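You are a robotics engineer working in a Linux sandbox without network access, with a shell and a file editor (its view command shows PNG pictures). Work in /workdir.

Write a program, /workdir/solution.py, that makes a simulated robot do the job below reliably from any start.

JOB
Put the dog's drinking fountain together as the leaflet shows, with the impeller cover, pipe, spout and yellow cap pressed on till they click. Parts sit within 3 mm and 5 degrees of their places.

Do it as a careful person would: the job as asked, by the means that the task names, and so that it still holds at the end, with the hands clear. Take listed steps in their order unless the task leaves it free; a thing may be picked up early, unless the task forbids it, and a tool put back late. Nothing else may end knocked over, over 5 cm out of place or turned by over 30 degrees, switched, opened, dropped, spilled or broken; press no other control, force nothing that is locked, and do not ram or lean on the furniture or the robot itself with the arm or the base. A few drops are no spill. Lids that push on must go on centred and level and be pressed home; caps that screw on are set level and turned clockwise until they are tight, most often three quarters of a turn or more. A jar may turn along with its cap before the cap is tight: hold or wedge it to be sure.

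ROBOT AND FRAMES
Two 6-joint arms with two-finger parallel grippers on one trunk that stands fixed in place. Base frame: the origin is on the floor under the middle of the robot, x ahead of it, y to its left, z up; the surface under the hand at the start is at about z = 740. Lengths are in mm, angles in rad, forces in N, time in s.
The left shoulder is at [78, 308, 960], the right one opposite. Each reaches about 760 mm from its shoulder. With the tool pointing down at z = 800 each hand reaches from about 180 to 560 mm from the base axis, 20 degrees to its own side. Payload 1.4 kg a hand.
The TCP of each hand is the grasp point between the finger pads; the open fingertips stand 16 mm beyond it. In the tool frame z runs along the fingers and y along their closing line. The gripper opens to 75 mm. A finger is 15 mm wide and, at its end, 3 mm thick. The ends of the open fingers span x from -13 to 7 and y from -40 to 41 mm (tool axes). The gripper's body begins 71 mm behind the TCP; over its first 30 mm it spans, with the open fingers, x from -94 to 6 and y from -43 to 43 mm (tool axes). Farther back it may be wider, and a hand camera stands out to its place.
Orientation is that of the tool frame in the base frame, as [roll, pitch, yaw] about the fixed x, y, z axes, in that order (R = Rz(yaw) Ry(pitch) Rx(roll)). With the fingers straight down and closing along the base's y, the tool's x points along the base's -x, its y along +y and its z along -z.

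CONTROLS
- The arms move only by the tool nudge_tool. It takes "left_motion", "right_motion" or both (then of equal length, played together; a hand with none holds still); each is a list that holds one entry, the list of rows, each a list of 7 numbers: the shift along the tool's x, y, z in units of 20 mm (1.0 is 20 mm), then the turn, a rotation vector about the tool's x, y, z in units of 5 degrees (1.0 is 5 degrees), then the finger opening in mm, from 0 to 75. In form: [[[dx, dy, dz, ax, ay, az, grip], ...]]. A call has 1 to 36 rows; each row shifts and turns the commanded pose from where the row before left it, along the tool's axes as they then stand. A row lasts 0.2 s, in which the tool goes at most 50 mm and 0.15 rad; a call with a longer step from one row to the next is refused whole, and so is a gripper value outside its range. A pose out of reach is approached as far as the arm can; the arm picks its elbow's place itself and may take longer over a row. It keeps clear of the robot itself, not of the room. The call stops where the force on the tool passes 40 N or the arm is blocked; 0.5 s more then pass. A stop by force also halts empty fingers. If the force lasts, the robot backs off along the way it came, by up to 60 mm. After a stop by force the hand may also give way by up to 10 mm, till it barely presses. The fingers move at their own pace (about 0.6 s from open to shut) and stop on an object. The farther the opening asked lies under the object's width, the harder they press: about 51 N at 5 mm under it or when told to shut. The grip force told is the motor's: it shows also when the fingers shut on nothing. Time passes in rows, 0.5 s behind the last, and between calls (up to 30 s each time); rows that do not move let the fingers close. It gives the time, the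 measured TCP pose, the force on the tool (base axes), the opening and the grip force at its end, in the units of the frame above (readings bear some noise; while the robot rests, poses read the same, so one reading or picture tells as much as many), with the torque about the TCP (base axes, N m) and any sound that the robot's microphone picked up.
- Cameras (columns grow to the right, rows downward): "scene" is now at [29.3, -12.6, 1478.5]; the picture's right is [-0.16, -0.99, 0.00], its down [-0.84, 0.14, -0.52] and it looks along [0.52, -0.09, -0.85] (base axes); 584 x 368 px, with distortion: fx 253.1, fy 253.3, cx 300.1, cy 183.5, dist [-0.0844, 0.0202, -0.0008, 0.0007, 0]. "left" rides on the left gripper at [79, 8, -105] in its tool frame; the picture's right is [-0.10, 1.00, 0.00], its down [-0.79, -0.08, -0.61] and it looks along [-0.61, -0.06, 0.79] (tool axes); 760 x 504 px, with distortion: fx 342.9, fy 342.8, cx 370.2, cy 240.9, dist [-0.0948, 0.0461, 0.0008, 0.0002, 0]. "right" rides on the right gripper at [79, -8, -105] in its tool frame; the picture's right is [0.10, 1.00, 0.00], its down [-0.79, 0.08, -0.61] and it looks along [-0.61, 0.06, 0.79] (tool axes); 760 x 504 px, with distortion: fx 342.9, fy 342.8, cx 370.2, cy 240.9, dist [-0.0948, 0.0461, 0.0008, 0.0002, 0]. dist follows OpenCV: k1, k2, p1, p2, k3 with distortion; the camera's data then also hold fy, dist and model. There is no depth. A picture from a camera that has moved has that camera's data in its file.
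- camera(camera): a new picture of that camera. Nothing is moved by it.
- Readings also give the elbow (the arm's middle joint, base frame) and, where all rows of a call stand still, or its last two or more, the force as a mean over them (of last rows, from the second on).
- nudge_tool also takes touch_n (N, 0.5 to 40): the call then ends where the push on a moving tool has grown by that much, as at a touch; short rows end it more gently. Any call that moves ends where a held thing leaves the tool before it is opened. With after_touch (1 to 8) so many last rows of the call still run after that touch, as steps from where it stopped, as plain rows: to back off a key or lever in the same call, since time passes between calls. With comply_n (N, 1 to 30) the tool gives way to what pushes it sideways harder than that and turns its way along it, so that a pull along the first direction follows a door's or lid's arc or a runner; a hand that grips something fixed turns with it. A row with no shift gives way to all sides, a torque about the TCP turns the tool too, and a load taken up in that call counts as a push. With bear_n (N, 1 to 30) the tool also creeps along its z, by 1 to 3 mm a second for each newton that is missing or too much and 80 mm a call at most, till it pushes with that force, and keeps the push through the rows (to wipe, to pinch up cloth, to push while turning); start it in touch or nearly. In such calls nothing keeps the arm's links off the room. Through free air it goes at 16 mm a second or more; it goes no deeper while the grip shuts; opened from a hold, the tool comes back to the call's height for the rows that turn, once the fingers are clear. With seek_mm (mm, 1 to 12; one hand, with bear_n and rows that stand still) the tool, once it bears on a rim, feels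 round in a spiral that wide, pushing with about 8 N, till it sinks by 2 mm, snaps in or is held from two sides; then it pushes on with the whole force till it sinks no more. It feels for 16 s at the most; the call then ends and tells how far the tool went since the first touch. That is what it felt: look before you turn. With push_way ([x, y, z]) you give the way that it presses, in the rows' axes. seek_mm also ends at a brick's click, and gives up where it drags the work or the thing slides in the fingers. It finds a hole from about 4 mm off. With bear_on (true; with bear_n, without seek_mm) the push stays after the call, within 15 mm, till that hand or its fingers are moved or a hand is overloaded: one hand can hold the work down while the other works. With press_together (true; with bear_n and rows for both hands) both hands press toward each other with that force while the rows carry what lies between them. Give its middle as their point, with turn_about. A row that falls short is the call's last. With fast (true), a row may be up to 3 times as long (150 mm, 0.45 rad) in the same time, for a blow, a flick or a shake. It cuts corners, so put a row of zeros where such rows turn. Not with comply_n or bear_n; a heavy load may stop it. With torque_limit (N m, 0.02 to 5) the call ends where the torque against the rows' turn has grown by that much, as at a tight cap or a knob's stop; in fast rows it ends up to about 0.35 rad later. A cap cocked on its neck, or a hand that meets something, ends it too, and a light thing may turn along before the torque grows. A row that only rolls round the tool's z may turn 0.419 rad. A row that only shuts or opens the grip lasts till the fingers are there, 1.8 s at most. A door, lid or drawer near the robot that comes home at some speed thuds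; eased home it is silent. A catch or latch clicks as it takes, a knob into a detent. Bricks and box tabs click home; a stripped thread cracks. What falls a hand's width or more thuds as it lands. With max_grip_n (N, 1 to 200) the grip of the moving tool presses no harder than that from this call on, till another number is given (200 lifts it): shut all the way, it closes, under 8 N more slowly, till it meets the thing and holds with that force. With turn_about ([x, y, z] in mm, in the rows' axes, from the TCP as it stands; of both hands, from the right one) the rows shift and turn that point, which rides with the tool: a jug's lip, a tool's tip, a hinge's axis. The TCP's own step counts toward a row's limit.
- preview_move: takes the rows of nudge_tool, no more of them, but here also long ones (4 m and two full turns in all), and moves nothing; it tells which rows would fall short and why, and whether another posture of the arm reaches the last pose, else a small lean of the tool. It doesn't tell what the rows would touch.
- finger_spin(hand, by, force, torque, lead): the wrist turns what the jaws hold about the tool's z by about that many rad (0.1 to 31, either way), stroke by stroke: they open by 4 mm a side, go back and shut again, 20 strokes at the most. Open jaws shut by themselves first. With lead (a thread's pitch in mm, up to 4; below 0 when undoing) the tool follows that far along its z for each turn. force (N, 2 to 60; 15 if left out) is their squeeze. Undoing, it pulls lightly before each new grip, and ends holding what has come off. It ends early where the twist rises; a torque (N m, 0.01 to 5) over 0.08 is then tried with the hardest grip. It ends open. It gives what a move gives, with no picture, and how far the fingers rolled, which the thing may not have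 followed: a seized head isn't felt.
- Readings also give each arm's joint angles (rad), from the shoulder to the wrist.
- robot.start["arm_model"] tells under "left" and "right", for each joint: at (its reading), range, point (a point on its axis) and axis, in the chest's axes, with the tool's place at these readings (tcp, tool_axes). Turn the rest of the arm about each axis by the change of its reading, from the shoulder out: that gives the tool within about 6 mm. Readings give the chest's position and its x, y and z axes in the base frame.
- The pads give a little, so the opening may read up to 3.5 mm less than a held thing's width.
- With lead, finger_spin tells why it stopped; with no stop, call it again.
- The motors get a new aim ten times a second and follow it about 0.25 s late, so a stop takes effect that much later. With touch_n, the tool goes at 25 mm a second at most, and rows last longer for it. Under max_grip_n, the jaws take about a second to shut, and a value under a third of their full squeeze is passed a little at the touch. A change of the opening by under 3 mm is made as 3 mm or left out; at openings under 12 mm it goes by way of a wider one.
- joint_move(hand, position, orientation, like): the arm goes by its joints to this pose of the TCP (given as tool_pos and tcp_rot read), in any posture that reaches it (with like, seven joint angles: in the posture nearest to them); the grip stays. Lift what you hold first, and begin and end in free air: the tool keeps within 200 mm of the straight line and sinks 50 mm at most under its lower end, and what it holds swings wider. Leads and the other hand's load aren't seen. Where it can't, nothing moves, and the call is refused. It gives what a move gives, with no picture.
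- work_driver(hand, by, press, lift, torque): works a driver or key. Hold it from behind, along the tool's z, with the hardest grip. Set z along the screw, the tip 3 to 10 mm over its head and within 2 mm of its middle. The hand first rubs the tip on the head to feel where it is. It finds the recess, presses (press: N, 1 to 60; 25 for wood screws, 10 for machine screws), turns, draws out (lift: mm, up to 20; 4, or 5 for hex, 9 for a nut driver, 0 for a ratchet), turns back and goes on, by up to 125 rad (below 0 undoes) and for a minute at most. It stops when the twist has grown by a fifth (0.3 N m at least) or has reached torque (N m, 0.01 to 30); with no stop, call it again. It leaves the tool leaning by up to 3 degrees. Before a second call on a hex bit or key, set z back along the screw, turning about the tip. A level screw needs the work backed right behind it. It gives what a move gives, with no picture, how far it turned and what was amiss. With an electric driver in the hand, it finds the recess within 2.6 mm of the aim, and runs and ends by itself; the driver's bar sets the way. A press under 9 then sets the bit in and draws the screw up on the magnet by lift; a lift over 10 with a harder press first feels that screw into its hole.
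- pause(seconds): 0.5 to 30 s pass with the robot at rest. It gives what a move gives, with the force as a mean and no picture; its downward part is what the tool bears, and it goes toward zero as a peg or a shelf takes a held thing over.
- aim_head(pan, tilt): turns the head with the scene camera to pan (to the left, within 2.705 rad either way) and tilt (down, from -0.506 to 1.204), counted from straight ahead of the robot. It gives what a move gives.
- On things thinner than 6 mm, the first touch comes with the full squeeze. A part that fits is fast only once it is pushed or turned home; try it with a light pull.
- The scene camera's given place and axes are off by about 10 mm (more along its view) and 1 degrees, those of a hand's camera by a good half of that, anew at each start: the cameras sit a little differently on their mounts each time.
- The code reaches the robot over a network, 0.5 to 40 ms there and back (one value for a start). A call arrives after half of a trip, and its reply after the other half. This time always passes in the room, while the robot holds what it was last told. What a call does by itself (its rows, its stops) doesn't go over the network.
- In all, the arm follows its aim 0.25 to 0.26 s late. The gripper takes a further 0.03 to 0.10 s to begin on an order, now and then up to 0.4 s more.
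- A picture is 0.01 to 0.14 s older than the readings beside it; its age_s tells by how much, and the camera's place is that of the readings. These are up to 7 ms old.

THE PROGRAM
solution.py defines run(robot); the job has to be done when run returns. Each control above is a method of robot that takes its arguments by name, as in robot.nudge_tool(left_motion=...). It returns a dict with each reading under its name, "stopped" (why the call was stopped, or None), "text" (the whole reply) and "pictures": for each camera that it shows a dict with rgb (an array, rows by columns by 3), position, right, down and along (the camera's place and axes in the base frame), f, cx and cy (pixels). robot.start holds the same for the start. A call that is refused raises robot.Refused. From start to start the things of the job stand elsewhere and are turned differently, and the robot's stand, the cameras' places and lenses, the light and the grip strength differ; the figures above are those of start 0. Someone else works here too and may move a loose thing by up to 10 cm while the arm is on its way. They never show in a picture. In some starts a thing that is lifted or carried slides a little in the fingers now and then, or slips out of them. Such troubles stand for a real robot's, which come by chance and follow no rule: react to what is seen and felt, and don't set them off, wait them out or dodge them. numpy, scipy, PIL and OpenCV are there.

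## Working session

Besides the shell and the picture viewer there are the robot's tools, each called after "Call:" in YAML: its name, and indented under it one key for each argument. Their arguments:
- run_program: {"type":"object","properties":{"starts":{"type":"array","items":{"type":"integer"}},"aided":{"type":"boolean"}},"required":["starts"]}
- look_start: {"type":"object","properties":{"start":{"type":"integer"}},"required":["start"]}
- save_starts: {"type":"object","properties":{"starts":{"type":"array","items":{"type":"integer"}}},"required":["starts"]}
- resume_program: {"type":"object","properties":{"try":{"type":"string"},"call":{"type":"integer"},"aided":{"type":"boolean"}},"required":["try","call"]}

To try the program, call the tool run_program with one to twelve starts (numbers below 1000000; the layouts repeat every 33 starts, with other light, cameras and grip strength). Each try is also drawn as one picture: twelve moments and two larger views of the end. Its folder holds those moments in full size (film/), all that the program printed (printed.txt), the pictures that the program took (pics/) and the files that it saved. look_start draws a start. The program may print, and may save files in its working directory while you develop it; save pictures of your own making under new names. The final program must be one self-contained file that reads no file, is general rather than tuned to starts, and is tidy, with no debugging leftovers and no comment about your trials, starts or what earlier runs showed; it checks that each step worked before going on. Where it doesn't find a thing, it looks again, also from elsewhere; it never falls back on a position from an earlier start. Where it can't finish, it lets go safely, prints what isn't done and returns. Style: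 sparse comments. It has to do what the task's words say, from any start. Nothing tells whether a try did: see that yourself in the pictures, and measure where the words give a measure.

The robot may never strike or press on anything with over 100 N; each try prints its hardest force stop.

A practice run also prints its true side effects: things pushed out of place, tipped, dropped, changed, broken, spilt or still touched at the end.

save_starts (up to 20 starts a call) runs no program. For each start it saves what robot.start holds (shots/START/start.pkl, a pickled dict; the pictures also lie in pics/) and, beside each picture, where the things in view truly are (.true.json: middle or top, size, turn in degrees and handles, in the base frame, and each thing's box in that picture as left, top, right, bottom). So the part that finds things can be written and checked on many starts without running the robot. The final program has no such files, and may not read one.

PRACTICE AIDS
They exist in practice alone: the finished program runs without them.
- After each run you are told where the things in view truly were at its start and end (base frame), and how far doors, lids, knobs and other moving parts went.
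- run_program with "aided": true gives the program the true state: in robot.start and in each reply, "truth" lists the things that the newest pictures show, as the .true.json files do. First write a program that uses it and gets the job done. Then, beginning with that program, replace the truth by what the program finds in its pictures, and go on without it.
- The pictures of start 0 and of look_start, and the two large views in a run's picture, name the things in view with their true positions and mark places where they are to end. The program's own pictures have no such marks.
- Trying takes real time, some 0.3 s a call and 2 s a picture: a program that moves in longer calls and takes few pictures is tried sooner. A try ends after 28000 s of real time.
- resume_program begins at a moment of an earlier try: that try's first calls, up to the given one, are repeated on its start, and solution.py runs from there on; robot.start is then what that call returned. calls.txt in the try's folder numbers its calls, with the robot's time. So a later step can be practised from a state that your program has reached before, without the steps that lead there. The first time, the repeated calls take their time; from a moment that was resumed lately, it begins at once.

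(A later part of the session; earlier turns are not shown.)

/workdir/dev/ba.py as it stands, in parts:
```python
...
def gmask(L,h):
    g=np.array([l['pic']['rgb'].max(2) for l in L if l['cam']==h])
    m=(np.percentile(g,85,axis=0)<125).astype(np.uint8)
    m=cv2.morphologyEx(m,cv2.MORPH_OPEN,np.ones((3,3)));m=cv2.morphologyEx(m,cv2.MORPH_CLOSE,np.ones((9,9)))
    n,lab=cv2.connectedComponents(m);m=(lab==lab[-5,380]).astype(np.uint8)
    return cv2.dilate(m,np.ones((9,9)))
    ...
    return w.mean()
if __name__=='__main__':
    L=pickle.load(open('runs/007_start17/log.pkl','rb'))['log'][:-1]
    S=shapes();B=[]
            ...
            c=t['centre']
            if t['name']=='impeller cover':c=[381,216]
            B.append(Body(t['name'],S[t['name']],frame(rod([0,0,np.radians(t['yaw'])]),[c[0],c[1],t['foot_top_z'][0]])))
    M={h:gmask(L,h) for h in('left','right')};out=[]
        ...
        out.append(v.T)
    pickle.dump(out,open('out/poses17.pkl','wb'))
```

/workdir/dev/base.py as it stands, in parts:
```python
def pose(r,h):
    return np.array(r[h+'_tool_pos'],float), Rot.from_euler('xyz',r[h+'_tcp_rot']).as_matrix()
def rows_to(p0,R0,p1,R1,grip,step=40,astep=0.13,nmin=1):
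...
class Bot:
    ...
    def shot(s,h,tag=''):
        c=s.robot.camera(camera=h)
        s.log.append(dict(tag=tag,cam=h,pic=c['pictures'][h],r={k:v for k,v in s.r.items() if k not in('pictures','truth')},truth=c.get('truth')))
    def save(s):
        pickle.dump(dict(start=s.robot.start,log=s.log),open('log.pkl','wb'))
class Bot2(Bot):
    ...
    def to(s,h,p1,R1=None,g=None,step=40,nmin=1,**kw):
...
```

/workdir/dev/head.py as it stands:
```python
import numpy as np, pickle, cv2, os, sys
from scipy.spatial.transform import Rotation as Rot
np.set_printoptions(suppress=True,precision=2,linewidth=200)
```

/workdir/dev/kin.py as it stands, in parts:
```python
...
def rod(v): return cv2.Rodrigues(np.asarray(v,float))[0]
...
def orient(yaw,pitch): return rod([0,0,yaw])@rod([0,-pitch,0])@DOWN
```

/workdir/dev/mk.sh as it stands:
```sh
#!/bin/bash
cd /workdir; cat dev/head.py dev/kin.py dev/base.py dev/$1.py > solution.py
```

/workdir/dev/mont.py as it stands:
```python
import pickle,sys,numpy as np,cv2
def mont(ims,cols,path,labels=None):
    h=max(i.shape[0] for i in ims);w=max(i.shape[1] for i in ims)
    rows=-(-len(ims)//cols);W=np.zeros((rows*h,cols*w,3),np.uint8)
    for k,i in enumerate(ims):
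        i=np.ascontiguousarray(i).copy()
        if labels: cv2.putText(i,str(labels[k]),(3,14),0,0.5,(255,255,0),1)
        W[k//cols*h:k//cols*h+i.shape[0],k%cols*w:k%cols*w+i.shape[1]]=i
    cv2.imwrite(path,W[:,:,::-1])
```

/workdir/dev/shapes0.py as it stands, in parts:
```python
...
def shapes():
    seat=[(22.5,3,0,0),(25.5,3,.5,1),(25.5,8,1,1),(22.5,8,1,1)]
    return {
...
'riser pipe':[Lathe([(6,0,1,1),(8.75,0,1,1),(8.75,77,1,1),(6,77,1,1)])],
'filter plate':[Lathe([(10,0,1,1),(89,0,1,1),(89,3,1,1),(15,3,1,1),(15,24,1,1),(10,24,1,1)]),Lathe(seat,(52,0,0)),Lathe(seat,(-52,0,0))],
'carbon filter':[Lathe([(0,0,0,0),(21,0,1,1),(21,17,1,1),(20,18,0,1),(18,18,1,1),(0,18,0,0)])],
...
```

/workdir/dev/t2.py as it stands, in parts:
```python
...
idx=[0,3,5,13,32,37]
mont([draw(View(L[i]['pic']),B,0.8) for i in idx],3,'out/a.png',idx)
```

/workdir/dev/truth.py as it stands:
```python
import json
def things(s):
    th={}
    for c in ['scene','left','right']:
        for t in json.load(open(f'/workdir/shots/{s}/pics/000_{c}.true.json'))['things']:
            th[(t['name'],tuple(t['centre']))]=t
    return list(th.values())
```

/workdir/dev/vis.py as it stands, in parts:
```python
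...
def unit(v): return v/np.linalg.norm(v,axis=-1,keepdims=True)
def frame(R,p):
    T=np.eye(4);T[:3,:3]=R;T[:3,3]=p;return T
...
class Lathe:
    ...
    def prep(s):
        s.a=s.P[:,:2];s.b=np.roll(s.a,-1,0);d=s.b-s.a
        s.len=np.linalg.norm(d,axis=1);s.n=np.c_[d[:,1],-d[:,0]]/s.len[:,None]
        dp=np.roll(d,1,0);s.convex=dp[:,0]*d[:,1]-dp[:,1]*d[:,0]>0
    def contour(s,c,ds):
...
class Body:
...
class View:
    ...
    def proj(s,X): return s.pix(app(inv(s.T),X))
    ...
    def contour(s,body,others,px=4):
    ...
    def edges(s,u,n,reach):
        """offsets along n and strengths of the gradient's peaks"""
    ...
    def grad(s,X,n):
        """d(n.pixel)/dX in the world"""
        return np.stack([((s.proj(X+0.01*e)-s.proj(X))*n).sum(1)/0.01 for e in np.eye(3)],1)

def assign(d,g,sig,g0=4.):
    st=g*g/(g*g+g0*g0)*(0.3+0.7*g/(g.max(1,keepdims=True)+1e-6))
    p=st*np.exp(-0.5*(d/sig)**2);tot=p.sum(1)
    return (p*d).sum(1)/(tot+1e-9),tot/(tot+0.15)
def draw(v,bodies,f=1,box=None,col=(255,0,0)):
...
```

```bash
cd /workdir; cat > dev/ba2.py <<'E'
from ba import *
def fullba(V,Bof,B,S,sigs,free=None,fixed=(),p0=None,pr=1.0,maxd=330):
    idx={};n=0
    for v in V: idx[v]=n;n+=6
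    for b in B: idx[b]=n;n+=6
    for name,sh in S.items():
        for l in sh:
            if id(l.P) not in idx: idx[id(l.P)]=n;n+=2*len(l.P)
            idx[l]=n;n+=1
    T0={b:b.T.copy() for b in B}
    for sig in sigs:
        H=np.eye(n)*1e-3;g_=np.zeros(n);stat={}
        for v in V:
            Bv=Bof(v)
            for b in Bv:
                dist=np.linalg.norm(b.T[:3,3]-v.T[:3,3])
                E,u,nn=v.contour(b,Bv)
                if not len(E):continue
                X=app(b.T,E[:,:3]);off,g=v.edges(u,nn,int(2.5*sig+1))
                d,w=assign(off,g,sig);q=w.copy();w=w*E[:,6]*0.3
                G=v.grad(X,nn);Jm=np.zeros((len(E),n))
                Jm[:,idx[v]:idx[v]+6]=-np.c_[G,np.cross(X-v.T[:3,3],G)]
                Jm[:,idx[b]:idx[b]+6]=np.c_[G,np.cross(X-b.T[:3,3],G)]
                Gl=G@b.T[:3,:3]
                if dist<maxd:
                  for k,e in enumerate(E):
                    l=b.shape[int(e[10])];i=int(e[7]);f=e[8];rad=unit(e[:2]-l.at[:2]);gr=np.array([Gl[k,:2]@rad,Gl[k,2]]);o=idx[id(l.P)]
                    Jm[k,o+2*i:o+2*i+2]+=(1-f)*gr;j=(i+1)%len(l.P);Jm[k,o+2*j:o+2*j+2]+=f*gr
                    if l.at[0]:Jm[k,idx[l]]=Gl[k,0]
                    stat.setdefault((b.name,int(e[10]),i,'side' if f>0 else 'sil' if e[9] else 'crease'),[]).append((d[k],q[k]))
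                else: w=w*0.3
                c=np.flatnonzero(abs(Jm).sum(0));Jc=Jm[:,c]
                H[np.ix_(c,c)]+=Jc.T@(Jc*w[:,None]);g_[c]+=Jc.T@(w*d)
        for v in V: o=idx[v];H[o:o+6,o:o+6]+=np.diag([.1]*3+[10]*3)
        for b in B:
            o=idx[b];W=np.array([10,10,1e4,1e7,1e7,10.]) if b not in(free or()) else np.array([.1,.1,.1,10,10,10]);H[o:o+6,o:o+6]+=np.diag(W)
            if b not in(free or()): g_[o:o+3]+=W[:3]*(T0[b][:3,3]-b.T[:3,3])
        for name,sh in S.items():
            for l in sh:
                o=idx[id(l.P)];H[idx[l],idx[l]]+=1
                for i,p in enumerate(l.P):
                    for c in(0,1):
                        k=o+2*i+c;H[k,k]+=pr
                        if p[c]==0 or name in fixed or (name,i,c) in fixed:H[k,k]+=1e6
                        j=(i+1)%len(l.P)
                        if abs(l.P[j,c]-p[c])<1e-2:
                            k2=o+2*j+c;H[k,k]+=1e6;H[k2,k2]+=1e6;H[k,k2]-=1e6;H[k2,k]-=1e6
        x=np.linalg.solve(H,g_)
        for o in [*V,*B]:
            k=idx[o];o.T=frame(rod(x[k+3:k+6])@o.T[:3,:3],o.T[:3,3]+x[k:k+3])
        done=set()
        for sh in S.values():
            for l in sh:
                o=idx[id(l.P)]
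                if o not in done:l.P[:,:2]+=x[o:o+2*len(l.P)].reshape(-1,2)*(l.P[:,:2]!=0);done.add(o)
                l.at[0]+=x[idx[l]]
            for l in sh:l.prep()
    return stat
def report(S,stat):
    for name,sh in S.items():
        for j,l in enumerate(sh[:2]):
            print(name,l.at[0].round(2) or '',' '.join('(%.2f,%.2f)'%tuple(p[:2]) for p in l.P))
            print('     ',' '.join('%d%s:%.2f/%.2f/%.2f'%(k[2],k[3][:3],np.average(a[:,0],weights=a[:,1]+1e-9),np.sqrt(np.average(a[:,0]**2,weights=a[:,1]+1e-9)),a[:,1].mean()) for k in sorted(stat) if k[:2]==(name,j) for a in [np.array(stat[k])] if len(a)>30))
def load17(S):
    L=pickle.load(open('runs/007_start17/log.pkl','rb'))['log'][:-1];B=[]
    for t in things(17):
        if t['name'] in S:
            c=t['centre']
            if t['name']=='impeller cover':c=[381,216]
            B.append(Body(t['name'],S[t['name']],frame(rod([0,0,np.radians(t['yaw'])]),[c[0],c[1],t['foot_top_z'][0]])))
    M={h:gmask(L,h) for h in('left','right')};V=[]
    for i,(l,T) in enumerate(zip(L,pickle.load(open('out/poses17.pkl','rb')))):
        v=View(l['pic']);v.mask=M[l['cam']];v.T=T;v.i=i;v.l=l;V.append(v)
    return V,B,lambda v:[b for b in B if not(b.name=='impeller cover' and v.i<12)]
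def crops(V,Bof,sel,size=450,cols=4,path='out/a.png',only=True):
    ims=[]
    for i,name,mm in sel:
        v=V[i];Bv=Bof(v);b=min([b for b in Bv if name in b.name],key=lambda b:np.linalg.norm(v.proj(b.T[:3,3])-[380,200]))
        c=app(b.T,np.array([0,0,b.shape[0].P[:,1].max()/2]));u=v.proj(c);s=mm*v.f[0]/app(inv(v.T),c)[2]
        ims.append(draw(v,Bv,size/2/s,(u[0]-s,u[1]-s,u[0]+s,u[1]+s)))
    mont(ims,cols,path,[s[0] for s in sel])
if __name__=='__main__':
    S=shapes();S['filter plate'][2].P=S['filter plate'][1].P
    V,B,Bof=load17(S)
    st=fullba(V,Bof,B,S,[3,3,2,2,2,1.5,1.5,1.2,1,1,1,.8,.8])
    report(S,st)
    for b in B:print(b.name,b.T[:3,3])
    pickle.dump([v.T for v in V],open('out/poses17.pkl','wb'))
    crops(V,Bof,[(1,'basin',110),(2,'basin',40),(5,'basin',120),(37,'basin',130),(7,'motor',30),(11,'impeller',22),(20,'cover',25),(19,'carbon',28),(14,'plate',100),(15,'plate',40),(41,'dish',110),(43,'dish',30),(47,'dome',33),(51,'cap',17),(39,'ring',35),(31,'pipe',45)])
E
time python3 dev/ba2.py
```

```text
fountain basin  (0.00,0.00) (86.72,0.00) (90.68,6.13) (94.68,47.32) (94.68,90.85) (91.57,90.85) (89.95,64.47) (83.10,64.47) (80.00,10.00) (76.00,6.55) (25.41,6.55) (25.41,10.43) (23.45,10.43) (22.35,6.06) (0.00,6.06)
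      1sid:0.08/0.63/0.77 1sil:0.06/0.73/0.60 2sid:0.05/0.59/0.72 2sil:0.18/0.49/0.82 3sid:0.03/0.72/0.64 3sil:-0.03/0.51/0.76 4cre:0.03/0.39/0.79 4sil:0.17/0.54/0.75 5cre:0.04/0.53/0.71 5sil:-0.00/0.41/0.80 6cre:-0.13/0.60/0.71 7cre:-0.02/0.54/0.69 7sil:0.11/0.48/0.69 10cre:0.00/0.61/0.73 11cre:-0.09/0.67/0.63 11sil:-0.09/0.69/0.68 12cre:-0.06/0.74/0.65 12sil:-0.00/0.73/0.67 13cre:0.03/0.74/0.68
pump motor  (0.00,0.00) (20.47,0.00) (20.47,22.57) (12.48,22.57) (12.48,25.90) (7.94,25.90) (7.94,10.00) (0.00,10.00)
      1sid:0.04/0.62/0.74 1sil:-0.15/0.56/0.74 2cre:0.27/0.72/0.62 2sil:0.11/0.50/0.81 3cre:0.10/0.55/0.73 3sid:-0.04/0.37/0.76 4cre:-0.16/0.48/0.71 4sil:-0.03/0.42/0.72 5cre:0.04/0.36/0.80 5sil:-0.04/0.48/0.77
pump impeller  (0.00,0.00) (7.28,0.00) (7.28,16.98) (11.04,16.98) (11.04,18.95) (10.50,18.60) (10.50,27.00) (0.00,27.00)
      1sid:-0.10/0.49/0.80 1sil:-0.20/0.67/0.73 3sil:-0.00/0.51/0.80 4sil:-0.04/0.53/0.75
impeller cover  (13.00,0.00) (16.74,0.00) (16.74,17.31) (11.84,19.85) (4.72,19.85) (4.72,29.61) (3.07,29.61) (3.07,17.00) (13.00,17.00)
      1sid:-0.11/0.44/0.42 1sil:-0.01/0.59/0.38 2cre:-0.01/0.66/0.38 2sil:0.07/0.60/0.41 4cre:-0.02/0.64/0.45 4sid:-0.12/0.55/0.39 5cre:0.12/0.62/0.44 5sil:0.01/0.67/0.42 6cre:0.01/0.64/0.45 6sil:-0.27/0.78/0.41
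foam ring  (17.75,0.00) (27.97,0.00) (27.97,21.99) (26.95,23.08) (17.75,23.08)
      0sil:-0.48/0.61/0.78 1sid:0.03/0.28/0.85 1sil:-0.06/0.26/0.86 2cre:-0.02/0.32/0.85 2sil:0.06/0.22/0.85 3sil:-0.02/0.27/0.86 4cre:0.09/0.21/0.86 4sil:0.10/0.23/0.86
riser pipe  (5.69,0.00) (8.75,0.00) (8.75,75.31) (5.69,75.31)
      1sid:-0.03/0.44/0.79 1sil:-0.16/0.61/0.74 2cre:0.15/0.73/0.55 2sil:0.12/0.50/0.78 3cre:0.10/0.45/0.78 3sil:-0.01/0.42/0.81
filter plate  (9.69,0.00) (89.80,0.00) (89.80,0.75) (15.00,0.75) (15.00,20.78) (9.69,20.78)
      0sil:0.14/0.40/0.77 1sil:0.32/0.65/0.77 2cre:-0.10/0.46/0.83 2sil:-0.05/0.27/0.83 3cre:-0.07/0.38/0.81 3sid:-0.02/0.45/0.83 4cre:-0.17/0.68/0.70 4sil:0.31/0.55/0.69 5cre:-0.29/0.46/0.84 5sil:0.28/0.43/0.83
filter plate 52.43 (21.66,0.21) (24.15,0.21) (24.15,5.17) (21.66,5.17)
      1sid:-0.05/0.67/0.76 1sil:0.07/0.50/0.78 2cre:0.25/0.77/0.77 2sil:-0.20/0.71/0.66 3cre:0.28/0.50/0.83 3sil:-0.26/0.59/0.76
carbon filter  (0.00,0.00) (20.94,0.00) (20.94,15.67) (19.23,16.99) (17.41,16.99) (0.00,16.99)
      1sid:0.04/0.45/0.80 1sil:0.05/0.45/0.76 2cre:-0.10/0.40/0.76 2sil:-0.05/0.47/0.80 3sil:0.02/0.52/0.83 4cre:-0.01/0.40/0.81
drinking dish  (9.74,0.00) (90.00,0.00) (96.99,4.75) (96.99,11.06) (93.00,11.06) (90.00,7.35) (17.82,7.35) (17.82,23.82) (17.09,25.17) (9.74,25.17)
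      2sil:0.28/0.60/0.64 3cre:0.22/0.75/0.73 3sil:-0.00/0.36/0.84 6cre:-0.07/0.35/0.79 6sid:0.01/0.52/0.78 7cre:-0.05/0.26/0.82 7sil:0.09/0.54/0.78 8sil:0.01/0.29/0.82 9cre:-0.09/0.42/0.84 9sil:0.11/0.33/0.86
dome spout  (0.00,0.00) (25.78,0.00) (25.78,9.35) (24.43,12.59) (23.52,14.21) (14.45,18.89) (4.29,18.59) (4.29,27.31) (2.86,27.31) (2.86,19.00) (0.00,19.00)
      1sid:-0.09/0.32/0.86 1sil:-0.01/0.35/0.84 2sid:-0.02/0.27/0.86 2sil:0.05/0.32/0.86 3sil:0.04/0.21/0.87 4sil:0.03/0.35/0.86 6cre:-0.19/0.59/0.82 6sid:-0.03/0.87/0.66 7cre:0.31/0.72/0.57 7sil:0.27/0.71/0.65 8cre:-0.03/0.33/0.86 8sil:-0.02/0.22/0.86
spout cap  (0.00,0.00) (11.01,0.00) (11.01,10.38) (9.03,14.69) (0.00,14.69)
      1sid:-0.06/0.30/0.86 1sil:-0.17/0.38/0.85 2sid:-0.06/0.34/0.86 2sil:0.09/0.33/0.86 3cre:-0.04/0.39/0.83 3sil:0.20/0.29/0.86
fountain basin [382.94 -41.02 740.  ]
pump motor [270.92 143.97 749.  ]
pump impeller [350.68 245.82 749.  ]
foam ring [ 338.8  -206.68  749.  ]
filter plate [426.74 382.13 749.  ]
carbon filter [272.75 346.29 749.  ]
carbon filter [351.35 141.64 749.  ]
drinking dish [ 322.21 -402.13  749.  ]
impeller cover [380.95 216.13 749.  ]
riser pipe [494.85 146.14 749.  ]
dome spout [ 480.97 -205.46  749.  ]
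spout cap [ 490.85 -279.84  749.  ]
real	0m28.514s
user	0m28.390s
sys	0m0.324s
```

View /workdir/out/a.png

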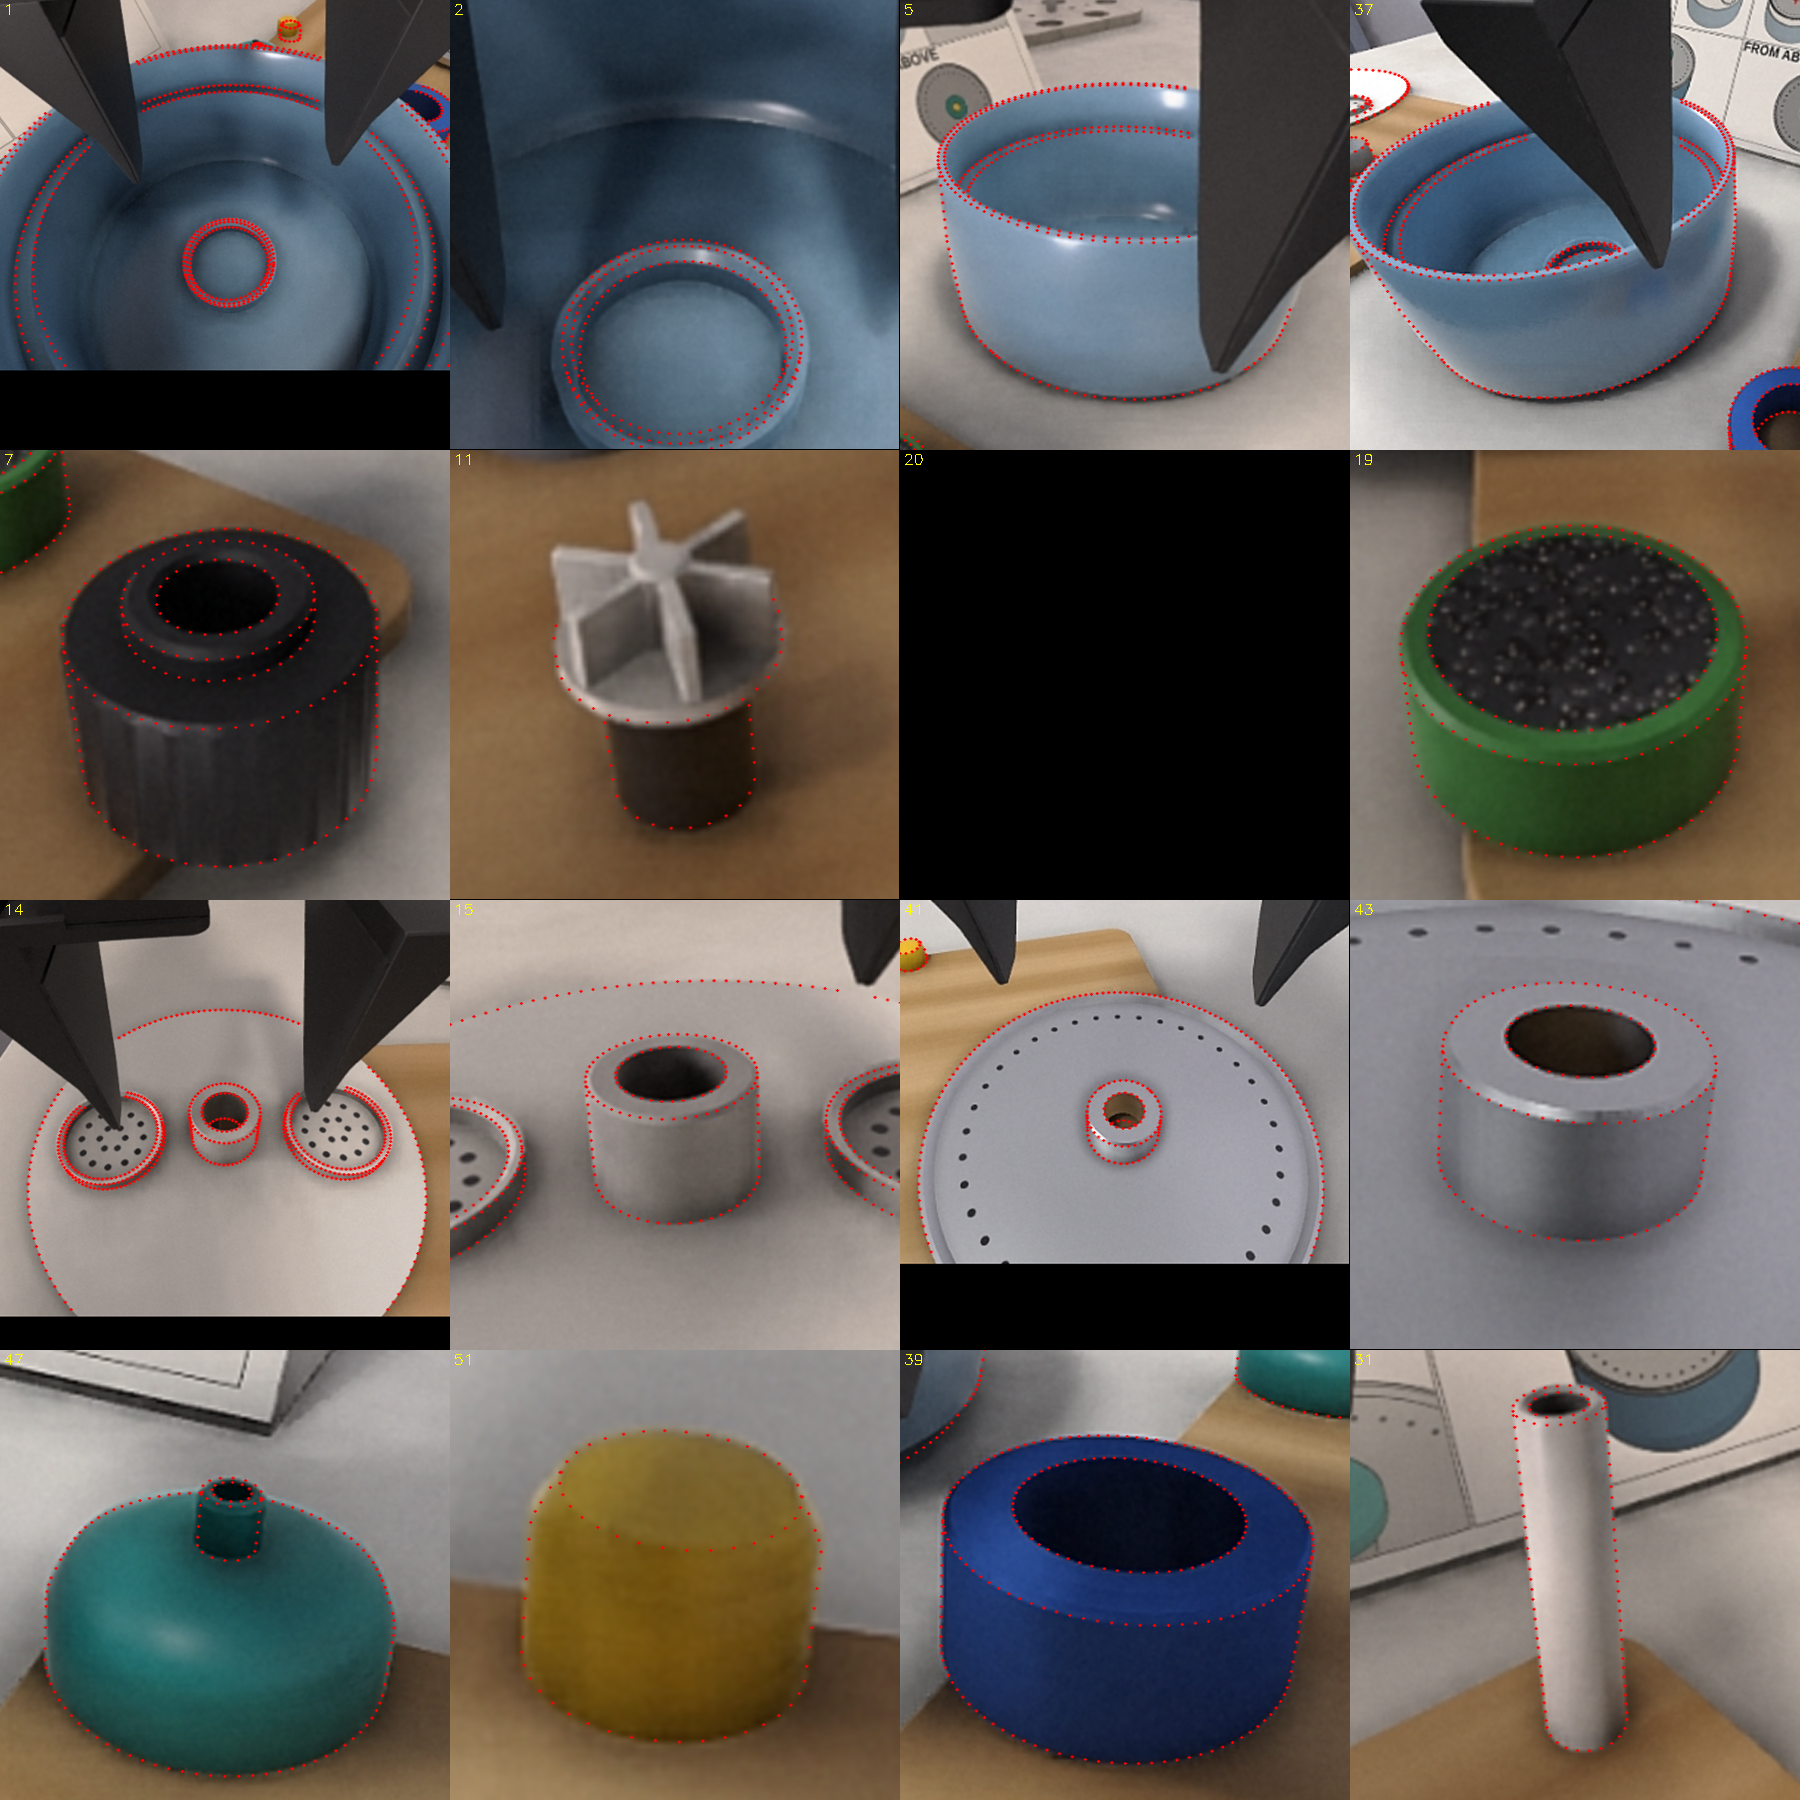

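```bash
cd /workdir; cat > dev/e3.py <<'E'
def run(robot):
    b=Bot2(robot)
    b.to('right',[400,-330,930],orient(0,0.1))
    b.to('left',[400,330,930],orient(0,0.1))
    b.to('right',[420,-330,1050],orient(0.3,1.2))
    b.to('left',[420,330,1050],orient(-0.3,1.2))
    for g in(75,55,42,30,18,0):
        for h in('left','right'):
            b.to(h,b.cmd[h][0],g=g,nmin=4);b.shot(h,f'own{g}');print(b.r[h+'_width'])
    b.to('left',[330,160,1000],orient(-1.2,0.9),g=75)
    for yaw in(0.37,1.3,1.94,-0.6,-1.2):
        b.to('right',[400,-40,930],orient(yaw,0.1),g=40);b.shot('left',f'ext{yaw}')
    b.save()
E
dev/mk.sh e3
```

```text
(no output)
```

Call:
run_program:
  starts: [17]

```text
start 17: the program ran to its end; ended at 41 s after 39 calls; force stops 0; side effects: none; picture: runs/008_start17/film.png
truly, at the start (base frame, mm): fountain basin middle [383.0, -41.0, 786.0], turned 176.0 degrees; pump motor middle [271.0, 144.0, 763.0], turned 146.0 degrees; pump impeller middle [351.0, 246.0, 763.0], turned -65.0 degrees; foam ring middle [339.0, -207.0, 761.0], turned 153.0 degrees; filter plate middle [426.0, 381.0, 761.0], turned -81.0 degrees; carbon filter middle [273.0, 347.0, 758.0], turned 15.0 degrees; carbon filter middle [351.0, 142.0, 758.0], turned -125.0 degrees; drinking dish middle [322.0, -402.0, 762.0], turned -31.0 degrees; impeller cover middle [434.0, 237.0, 764.0], turned 44.0 degrees; riser pipe middle [495.0, 146.0, 788.0], turned -82.0 degrees; dome spout middle [481.0, -205.0, 763.0], turned -165.0 degrees; spout cap middle [491.0, -280.0, 757.0], turned -124.0 degrees; drying board middle [380.0, 240.0, 744.0], turned -82.0 degrees; drying board middle [376.0, -321.0, 744.0], turned -87.0 degrees; leaflet middle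 [671.0, 24.0, 873.0], turned -90.0 degrees
truly, at the end (base frame, mm): fountain basin middle [383.0, -41.0, 786.0], turned 176.0 degrees; pump motor middle [271.0, 144.0, 763.0], turned 146.0 degrees; pump impeller middle [351.0, 246.0, 763.0], turned -65.0 degrees; foam ring middle [339.0, -207.0, 761.0], turned 153.0 degrees; filter plate middle [426.0, 381.0, 761.0], turned -81.0 degrees; carbon filter middle [273.0, 347.0, 758.0], turned 15.0 degrees; carbon filter middle [351.0, 142.0, 758.0], turned -125.0 degrees; drinking dish middle [322.0, -402.0, 762.0], turned -31.0 degrees; riser pipe middle [495.0, 146.0, 788.0], turned -82.0 degrees; dome spout middle [481.0, -205.0, 763.0], turned -165.0 degrees; spout cap middle [491.0, -280.0, 757.0], turned -124.0 degrees; drying board middle [380.0, 240.0, 744.0], turned -82.0 degrees; leaflet middle [671.0, 24.0, 873.0], turned -90.0 degrees; drying board middle [376.0, -321.0, 744.0], turned -87.0 degrees
75.0
75.0
54.9
54.9
41.9
41.9
30.1
30.1
18.0
18.0
0.0
0.0
```

```bash
cd /workdir; python3 - <<'E'
import sys;sys.path.insert(0,'dev')
from mont import *
L=pickle.load(open('runs/008_start17/log.pkl','rb'))['log']
idx=[1,7,11,12,13,14,15,16,0]
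g=lambda im:(255*(im/255.)**0.65).astype(np.uint8)
mont([cv2.resize(g(L[i]['pic']['rgb'][::-1,::-1]),None,fx=0.8,fy=0.8,interpolation=cv2.INTER_AREA) for i in idx],3,'out/a.png',[L[i]['tag'] for i in idx])
E
```

```text
(no output)
```

View /workdir/out/a.png

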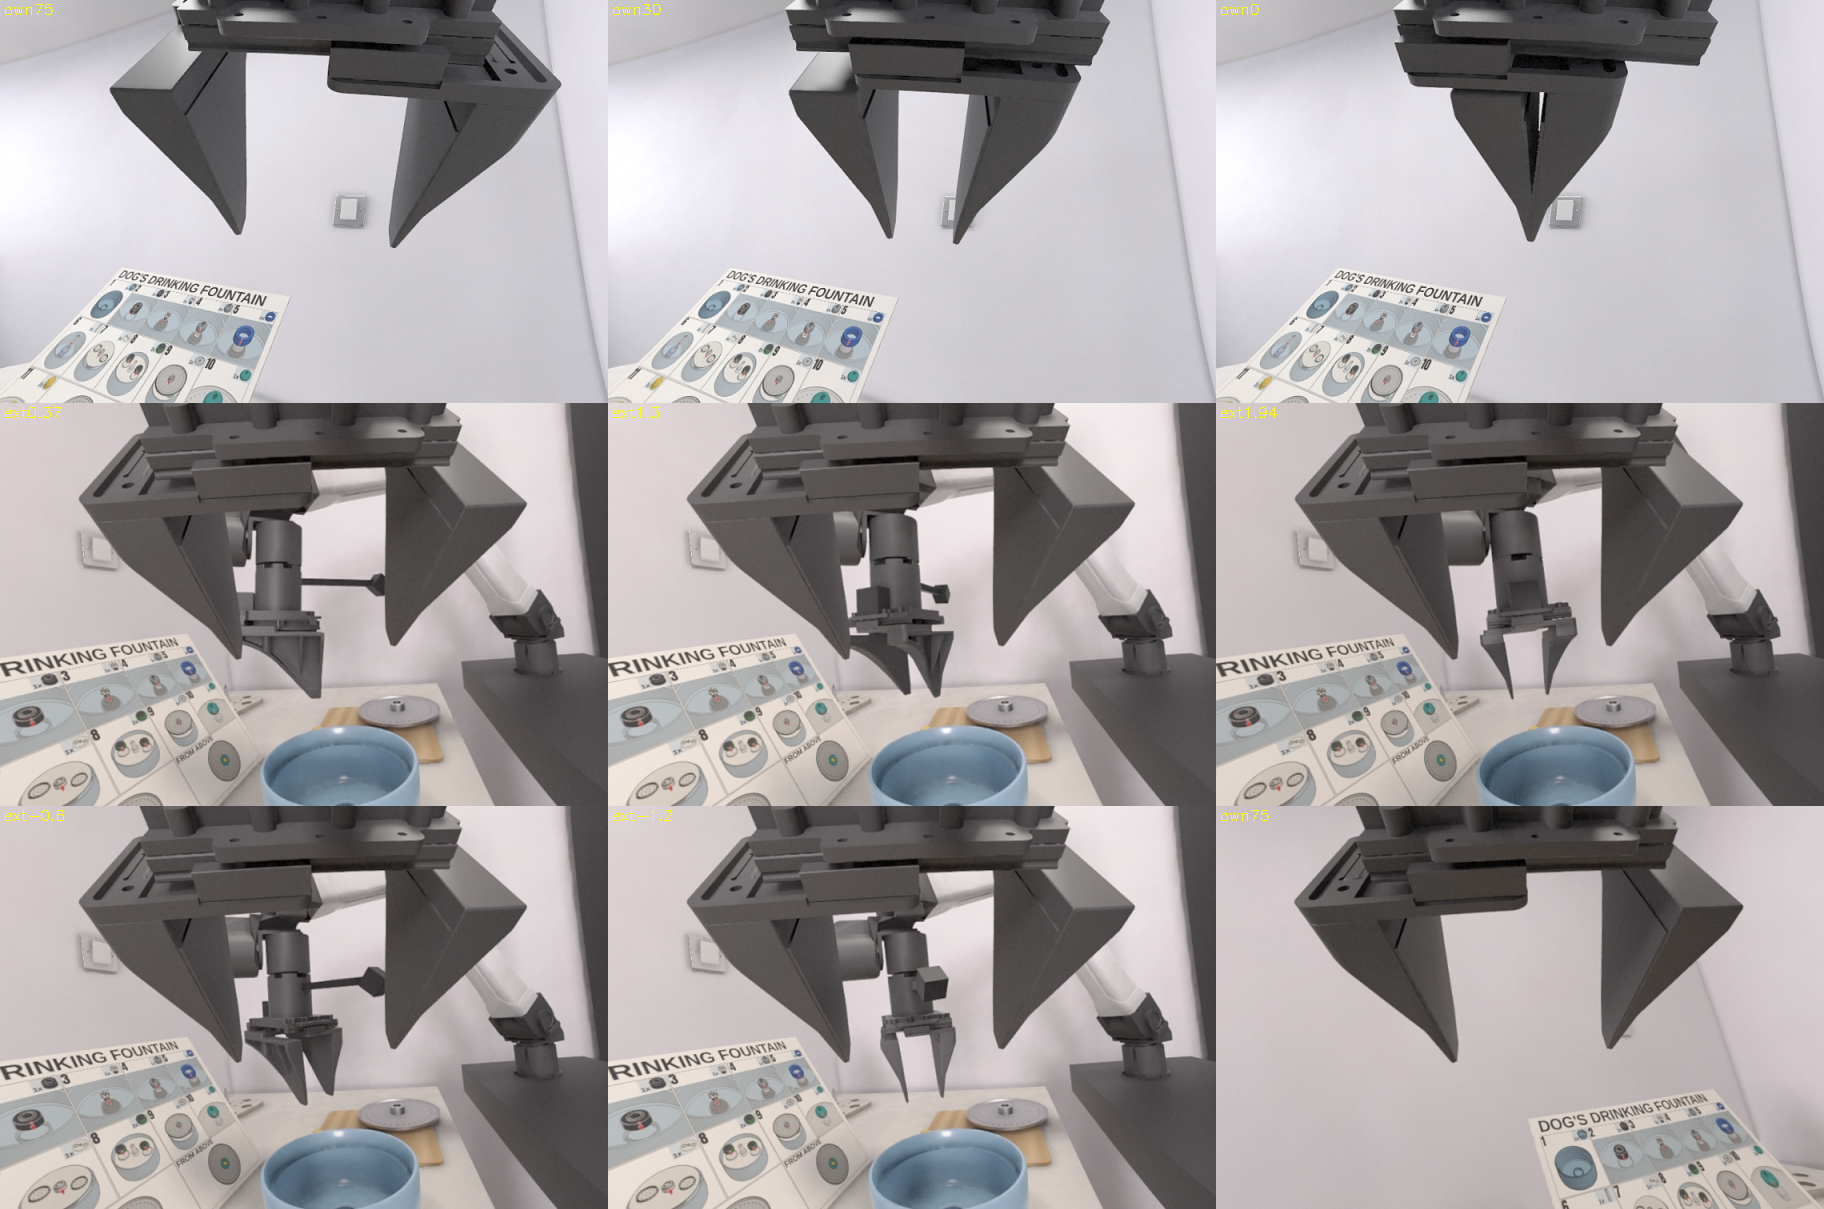

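```bash
cd /workdir; cat > dev/t3.py <<'E'
from ba import *
from kin import *
D=pickle.load(open('runs/008_start17/log.pkl','rb'));L=D['log']
def tool(l,h):
    r=l['r'];return frame(Rot.from_euler('xyz',r[h+'_tcp_rot']).as_matrix(),r[h+'_tool_pos'])
for i in(0,1):
    v=View(L[i]['pic']);M=inv(tool(L[i],L[i]['cam']))@v.T;print(M,v.f,v.c,v.k)
ims=[]
for i,(a,bx) in {12:(0,1),14:(1,2)}.items():
    v=View(L[i]['pic']);T=tool(L[i],'right');c=app(inv(T),v.T[:3,3]);print('cam in tool',c)
    # rectified view on the plane of the near finger / mid plane
    s=4
    if i==12:
        X,Z=np.meshgrid(np.arange(-130,110,1/s),np.arange(-190,40,1/s));P=np.stack([X,0*X+np.sign(c[1])*20,Z],-1);x0=-130
    else:
        X,Z=np.meshgrid(np.arange(-120,120,1/s),np.arange(-190,40,1/s));P=np.stack([0*X-10,X,Z],-1);x0=-120
    im=cv2.remap(v.rgb,v.proj(app(T,P)).astype(np.float32),None,cv2.INTER_CUBIC);im=(255*(im/255.)**0.6).astype(np.uint8)
    for x in range(-120,120,20):cv2.line(im,((x-x0)*s,0),((x-x0)*s,2000),(255,0,0),1);cv2.putText(im,str(x),((x-x0)*s,900),0,.5,(0,0,255))
    for z in range(-180,40,20):cv2.line(im,(0,(z+190)*s),(2000,(z+190)*s),(255,0,0),1);cv2.putText(im,str(z),(0,(z+190)*s),0,.5,(0,0,255))
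    ims.append(im)
mont(ims,2,'out/a.png')
E
PYTHONPATH=dev python3 dev/t3.py
```

```text
Traceback (most recent call last):
  File "/workdir/dev/t3.py", line 1, in <module>
    from ba import *
  File "/workdir/dev/ba.py", line 2, in <module>
    from shapes0 import *
  File "/workdir/dev/shapes0.py", line 1, in <module>
    from vis import *
  File "/workdir/dev/vis.py", line 1, in <module>
    import numpy as np, cv2
ModuleNotFoundError: No module named 'cv2'
```

View /workdir/out/a.png

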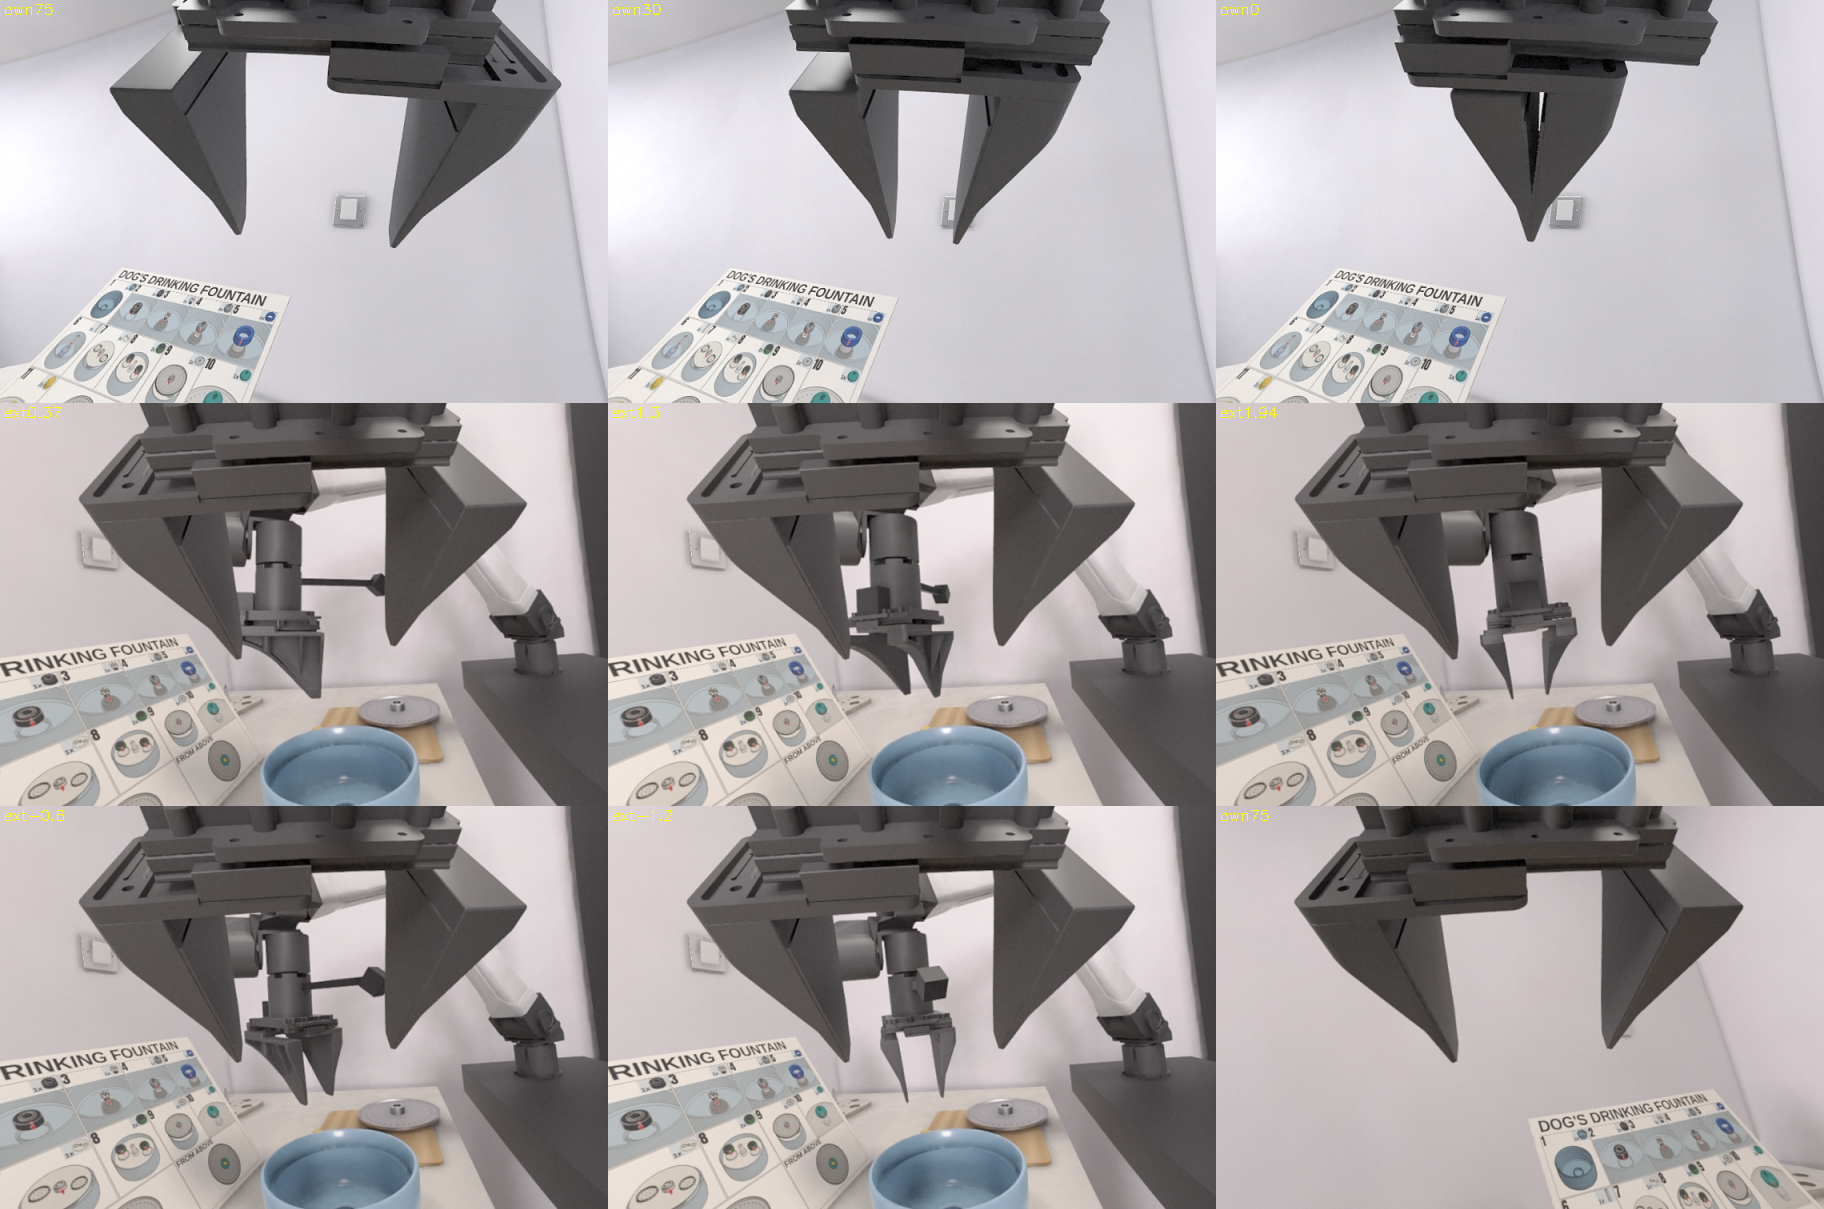

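```bash
cd /workdir; python3 dev/t3.py && python3 -c "
import cv2
a=cv2.imread('out/a.png');cv2.imwrite('out/a.png',cv2.resize(a,None,fx=0.75,fy=0.75,interpolation=cv2.INTER_AREA))"
```

```text
[[  -0.1    -0.79   -0.61   79.8 ]
 [   1.     -0.08   -0.06    7.41]
 [   0.     -0.61    0.79 -105.28]
 [   0.      0.      0.      1.  ]] [342.9 342.8] [370.2 240.9] [-0.09  0.05  0.    0.    0.  ]
[[   0.1    -0.79   -0.61   78.13]
 [   1.      0.08    0.06   -7.87]
 [   0.     -0.61    0.79 -104.65]
 [   0.      0.      0.      1.  ]] [342.9 342.8] [370.2 240.9] [-0.09  0.05  0.    0.    0.  ]
cam in tool [-19.62 344.87 -71.15]
cam in tool [-350.1   -10.07  -43.46]
```

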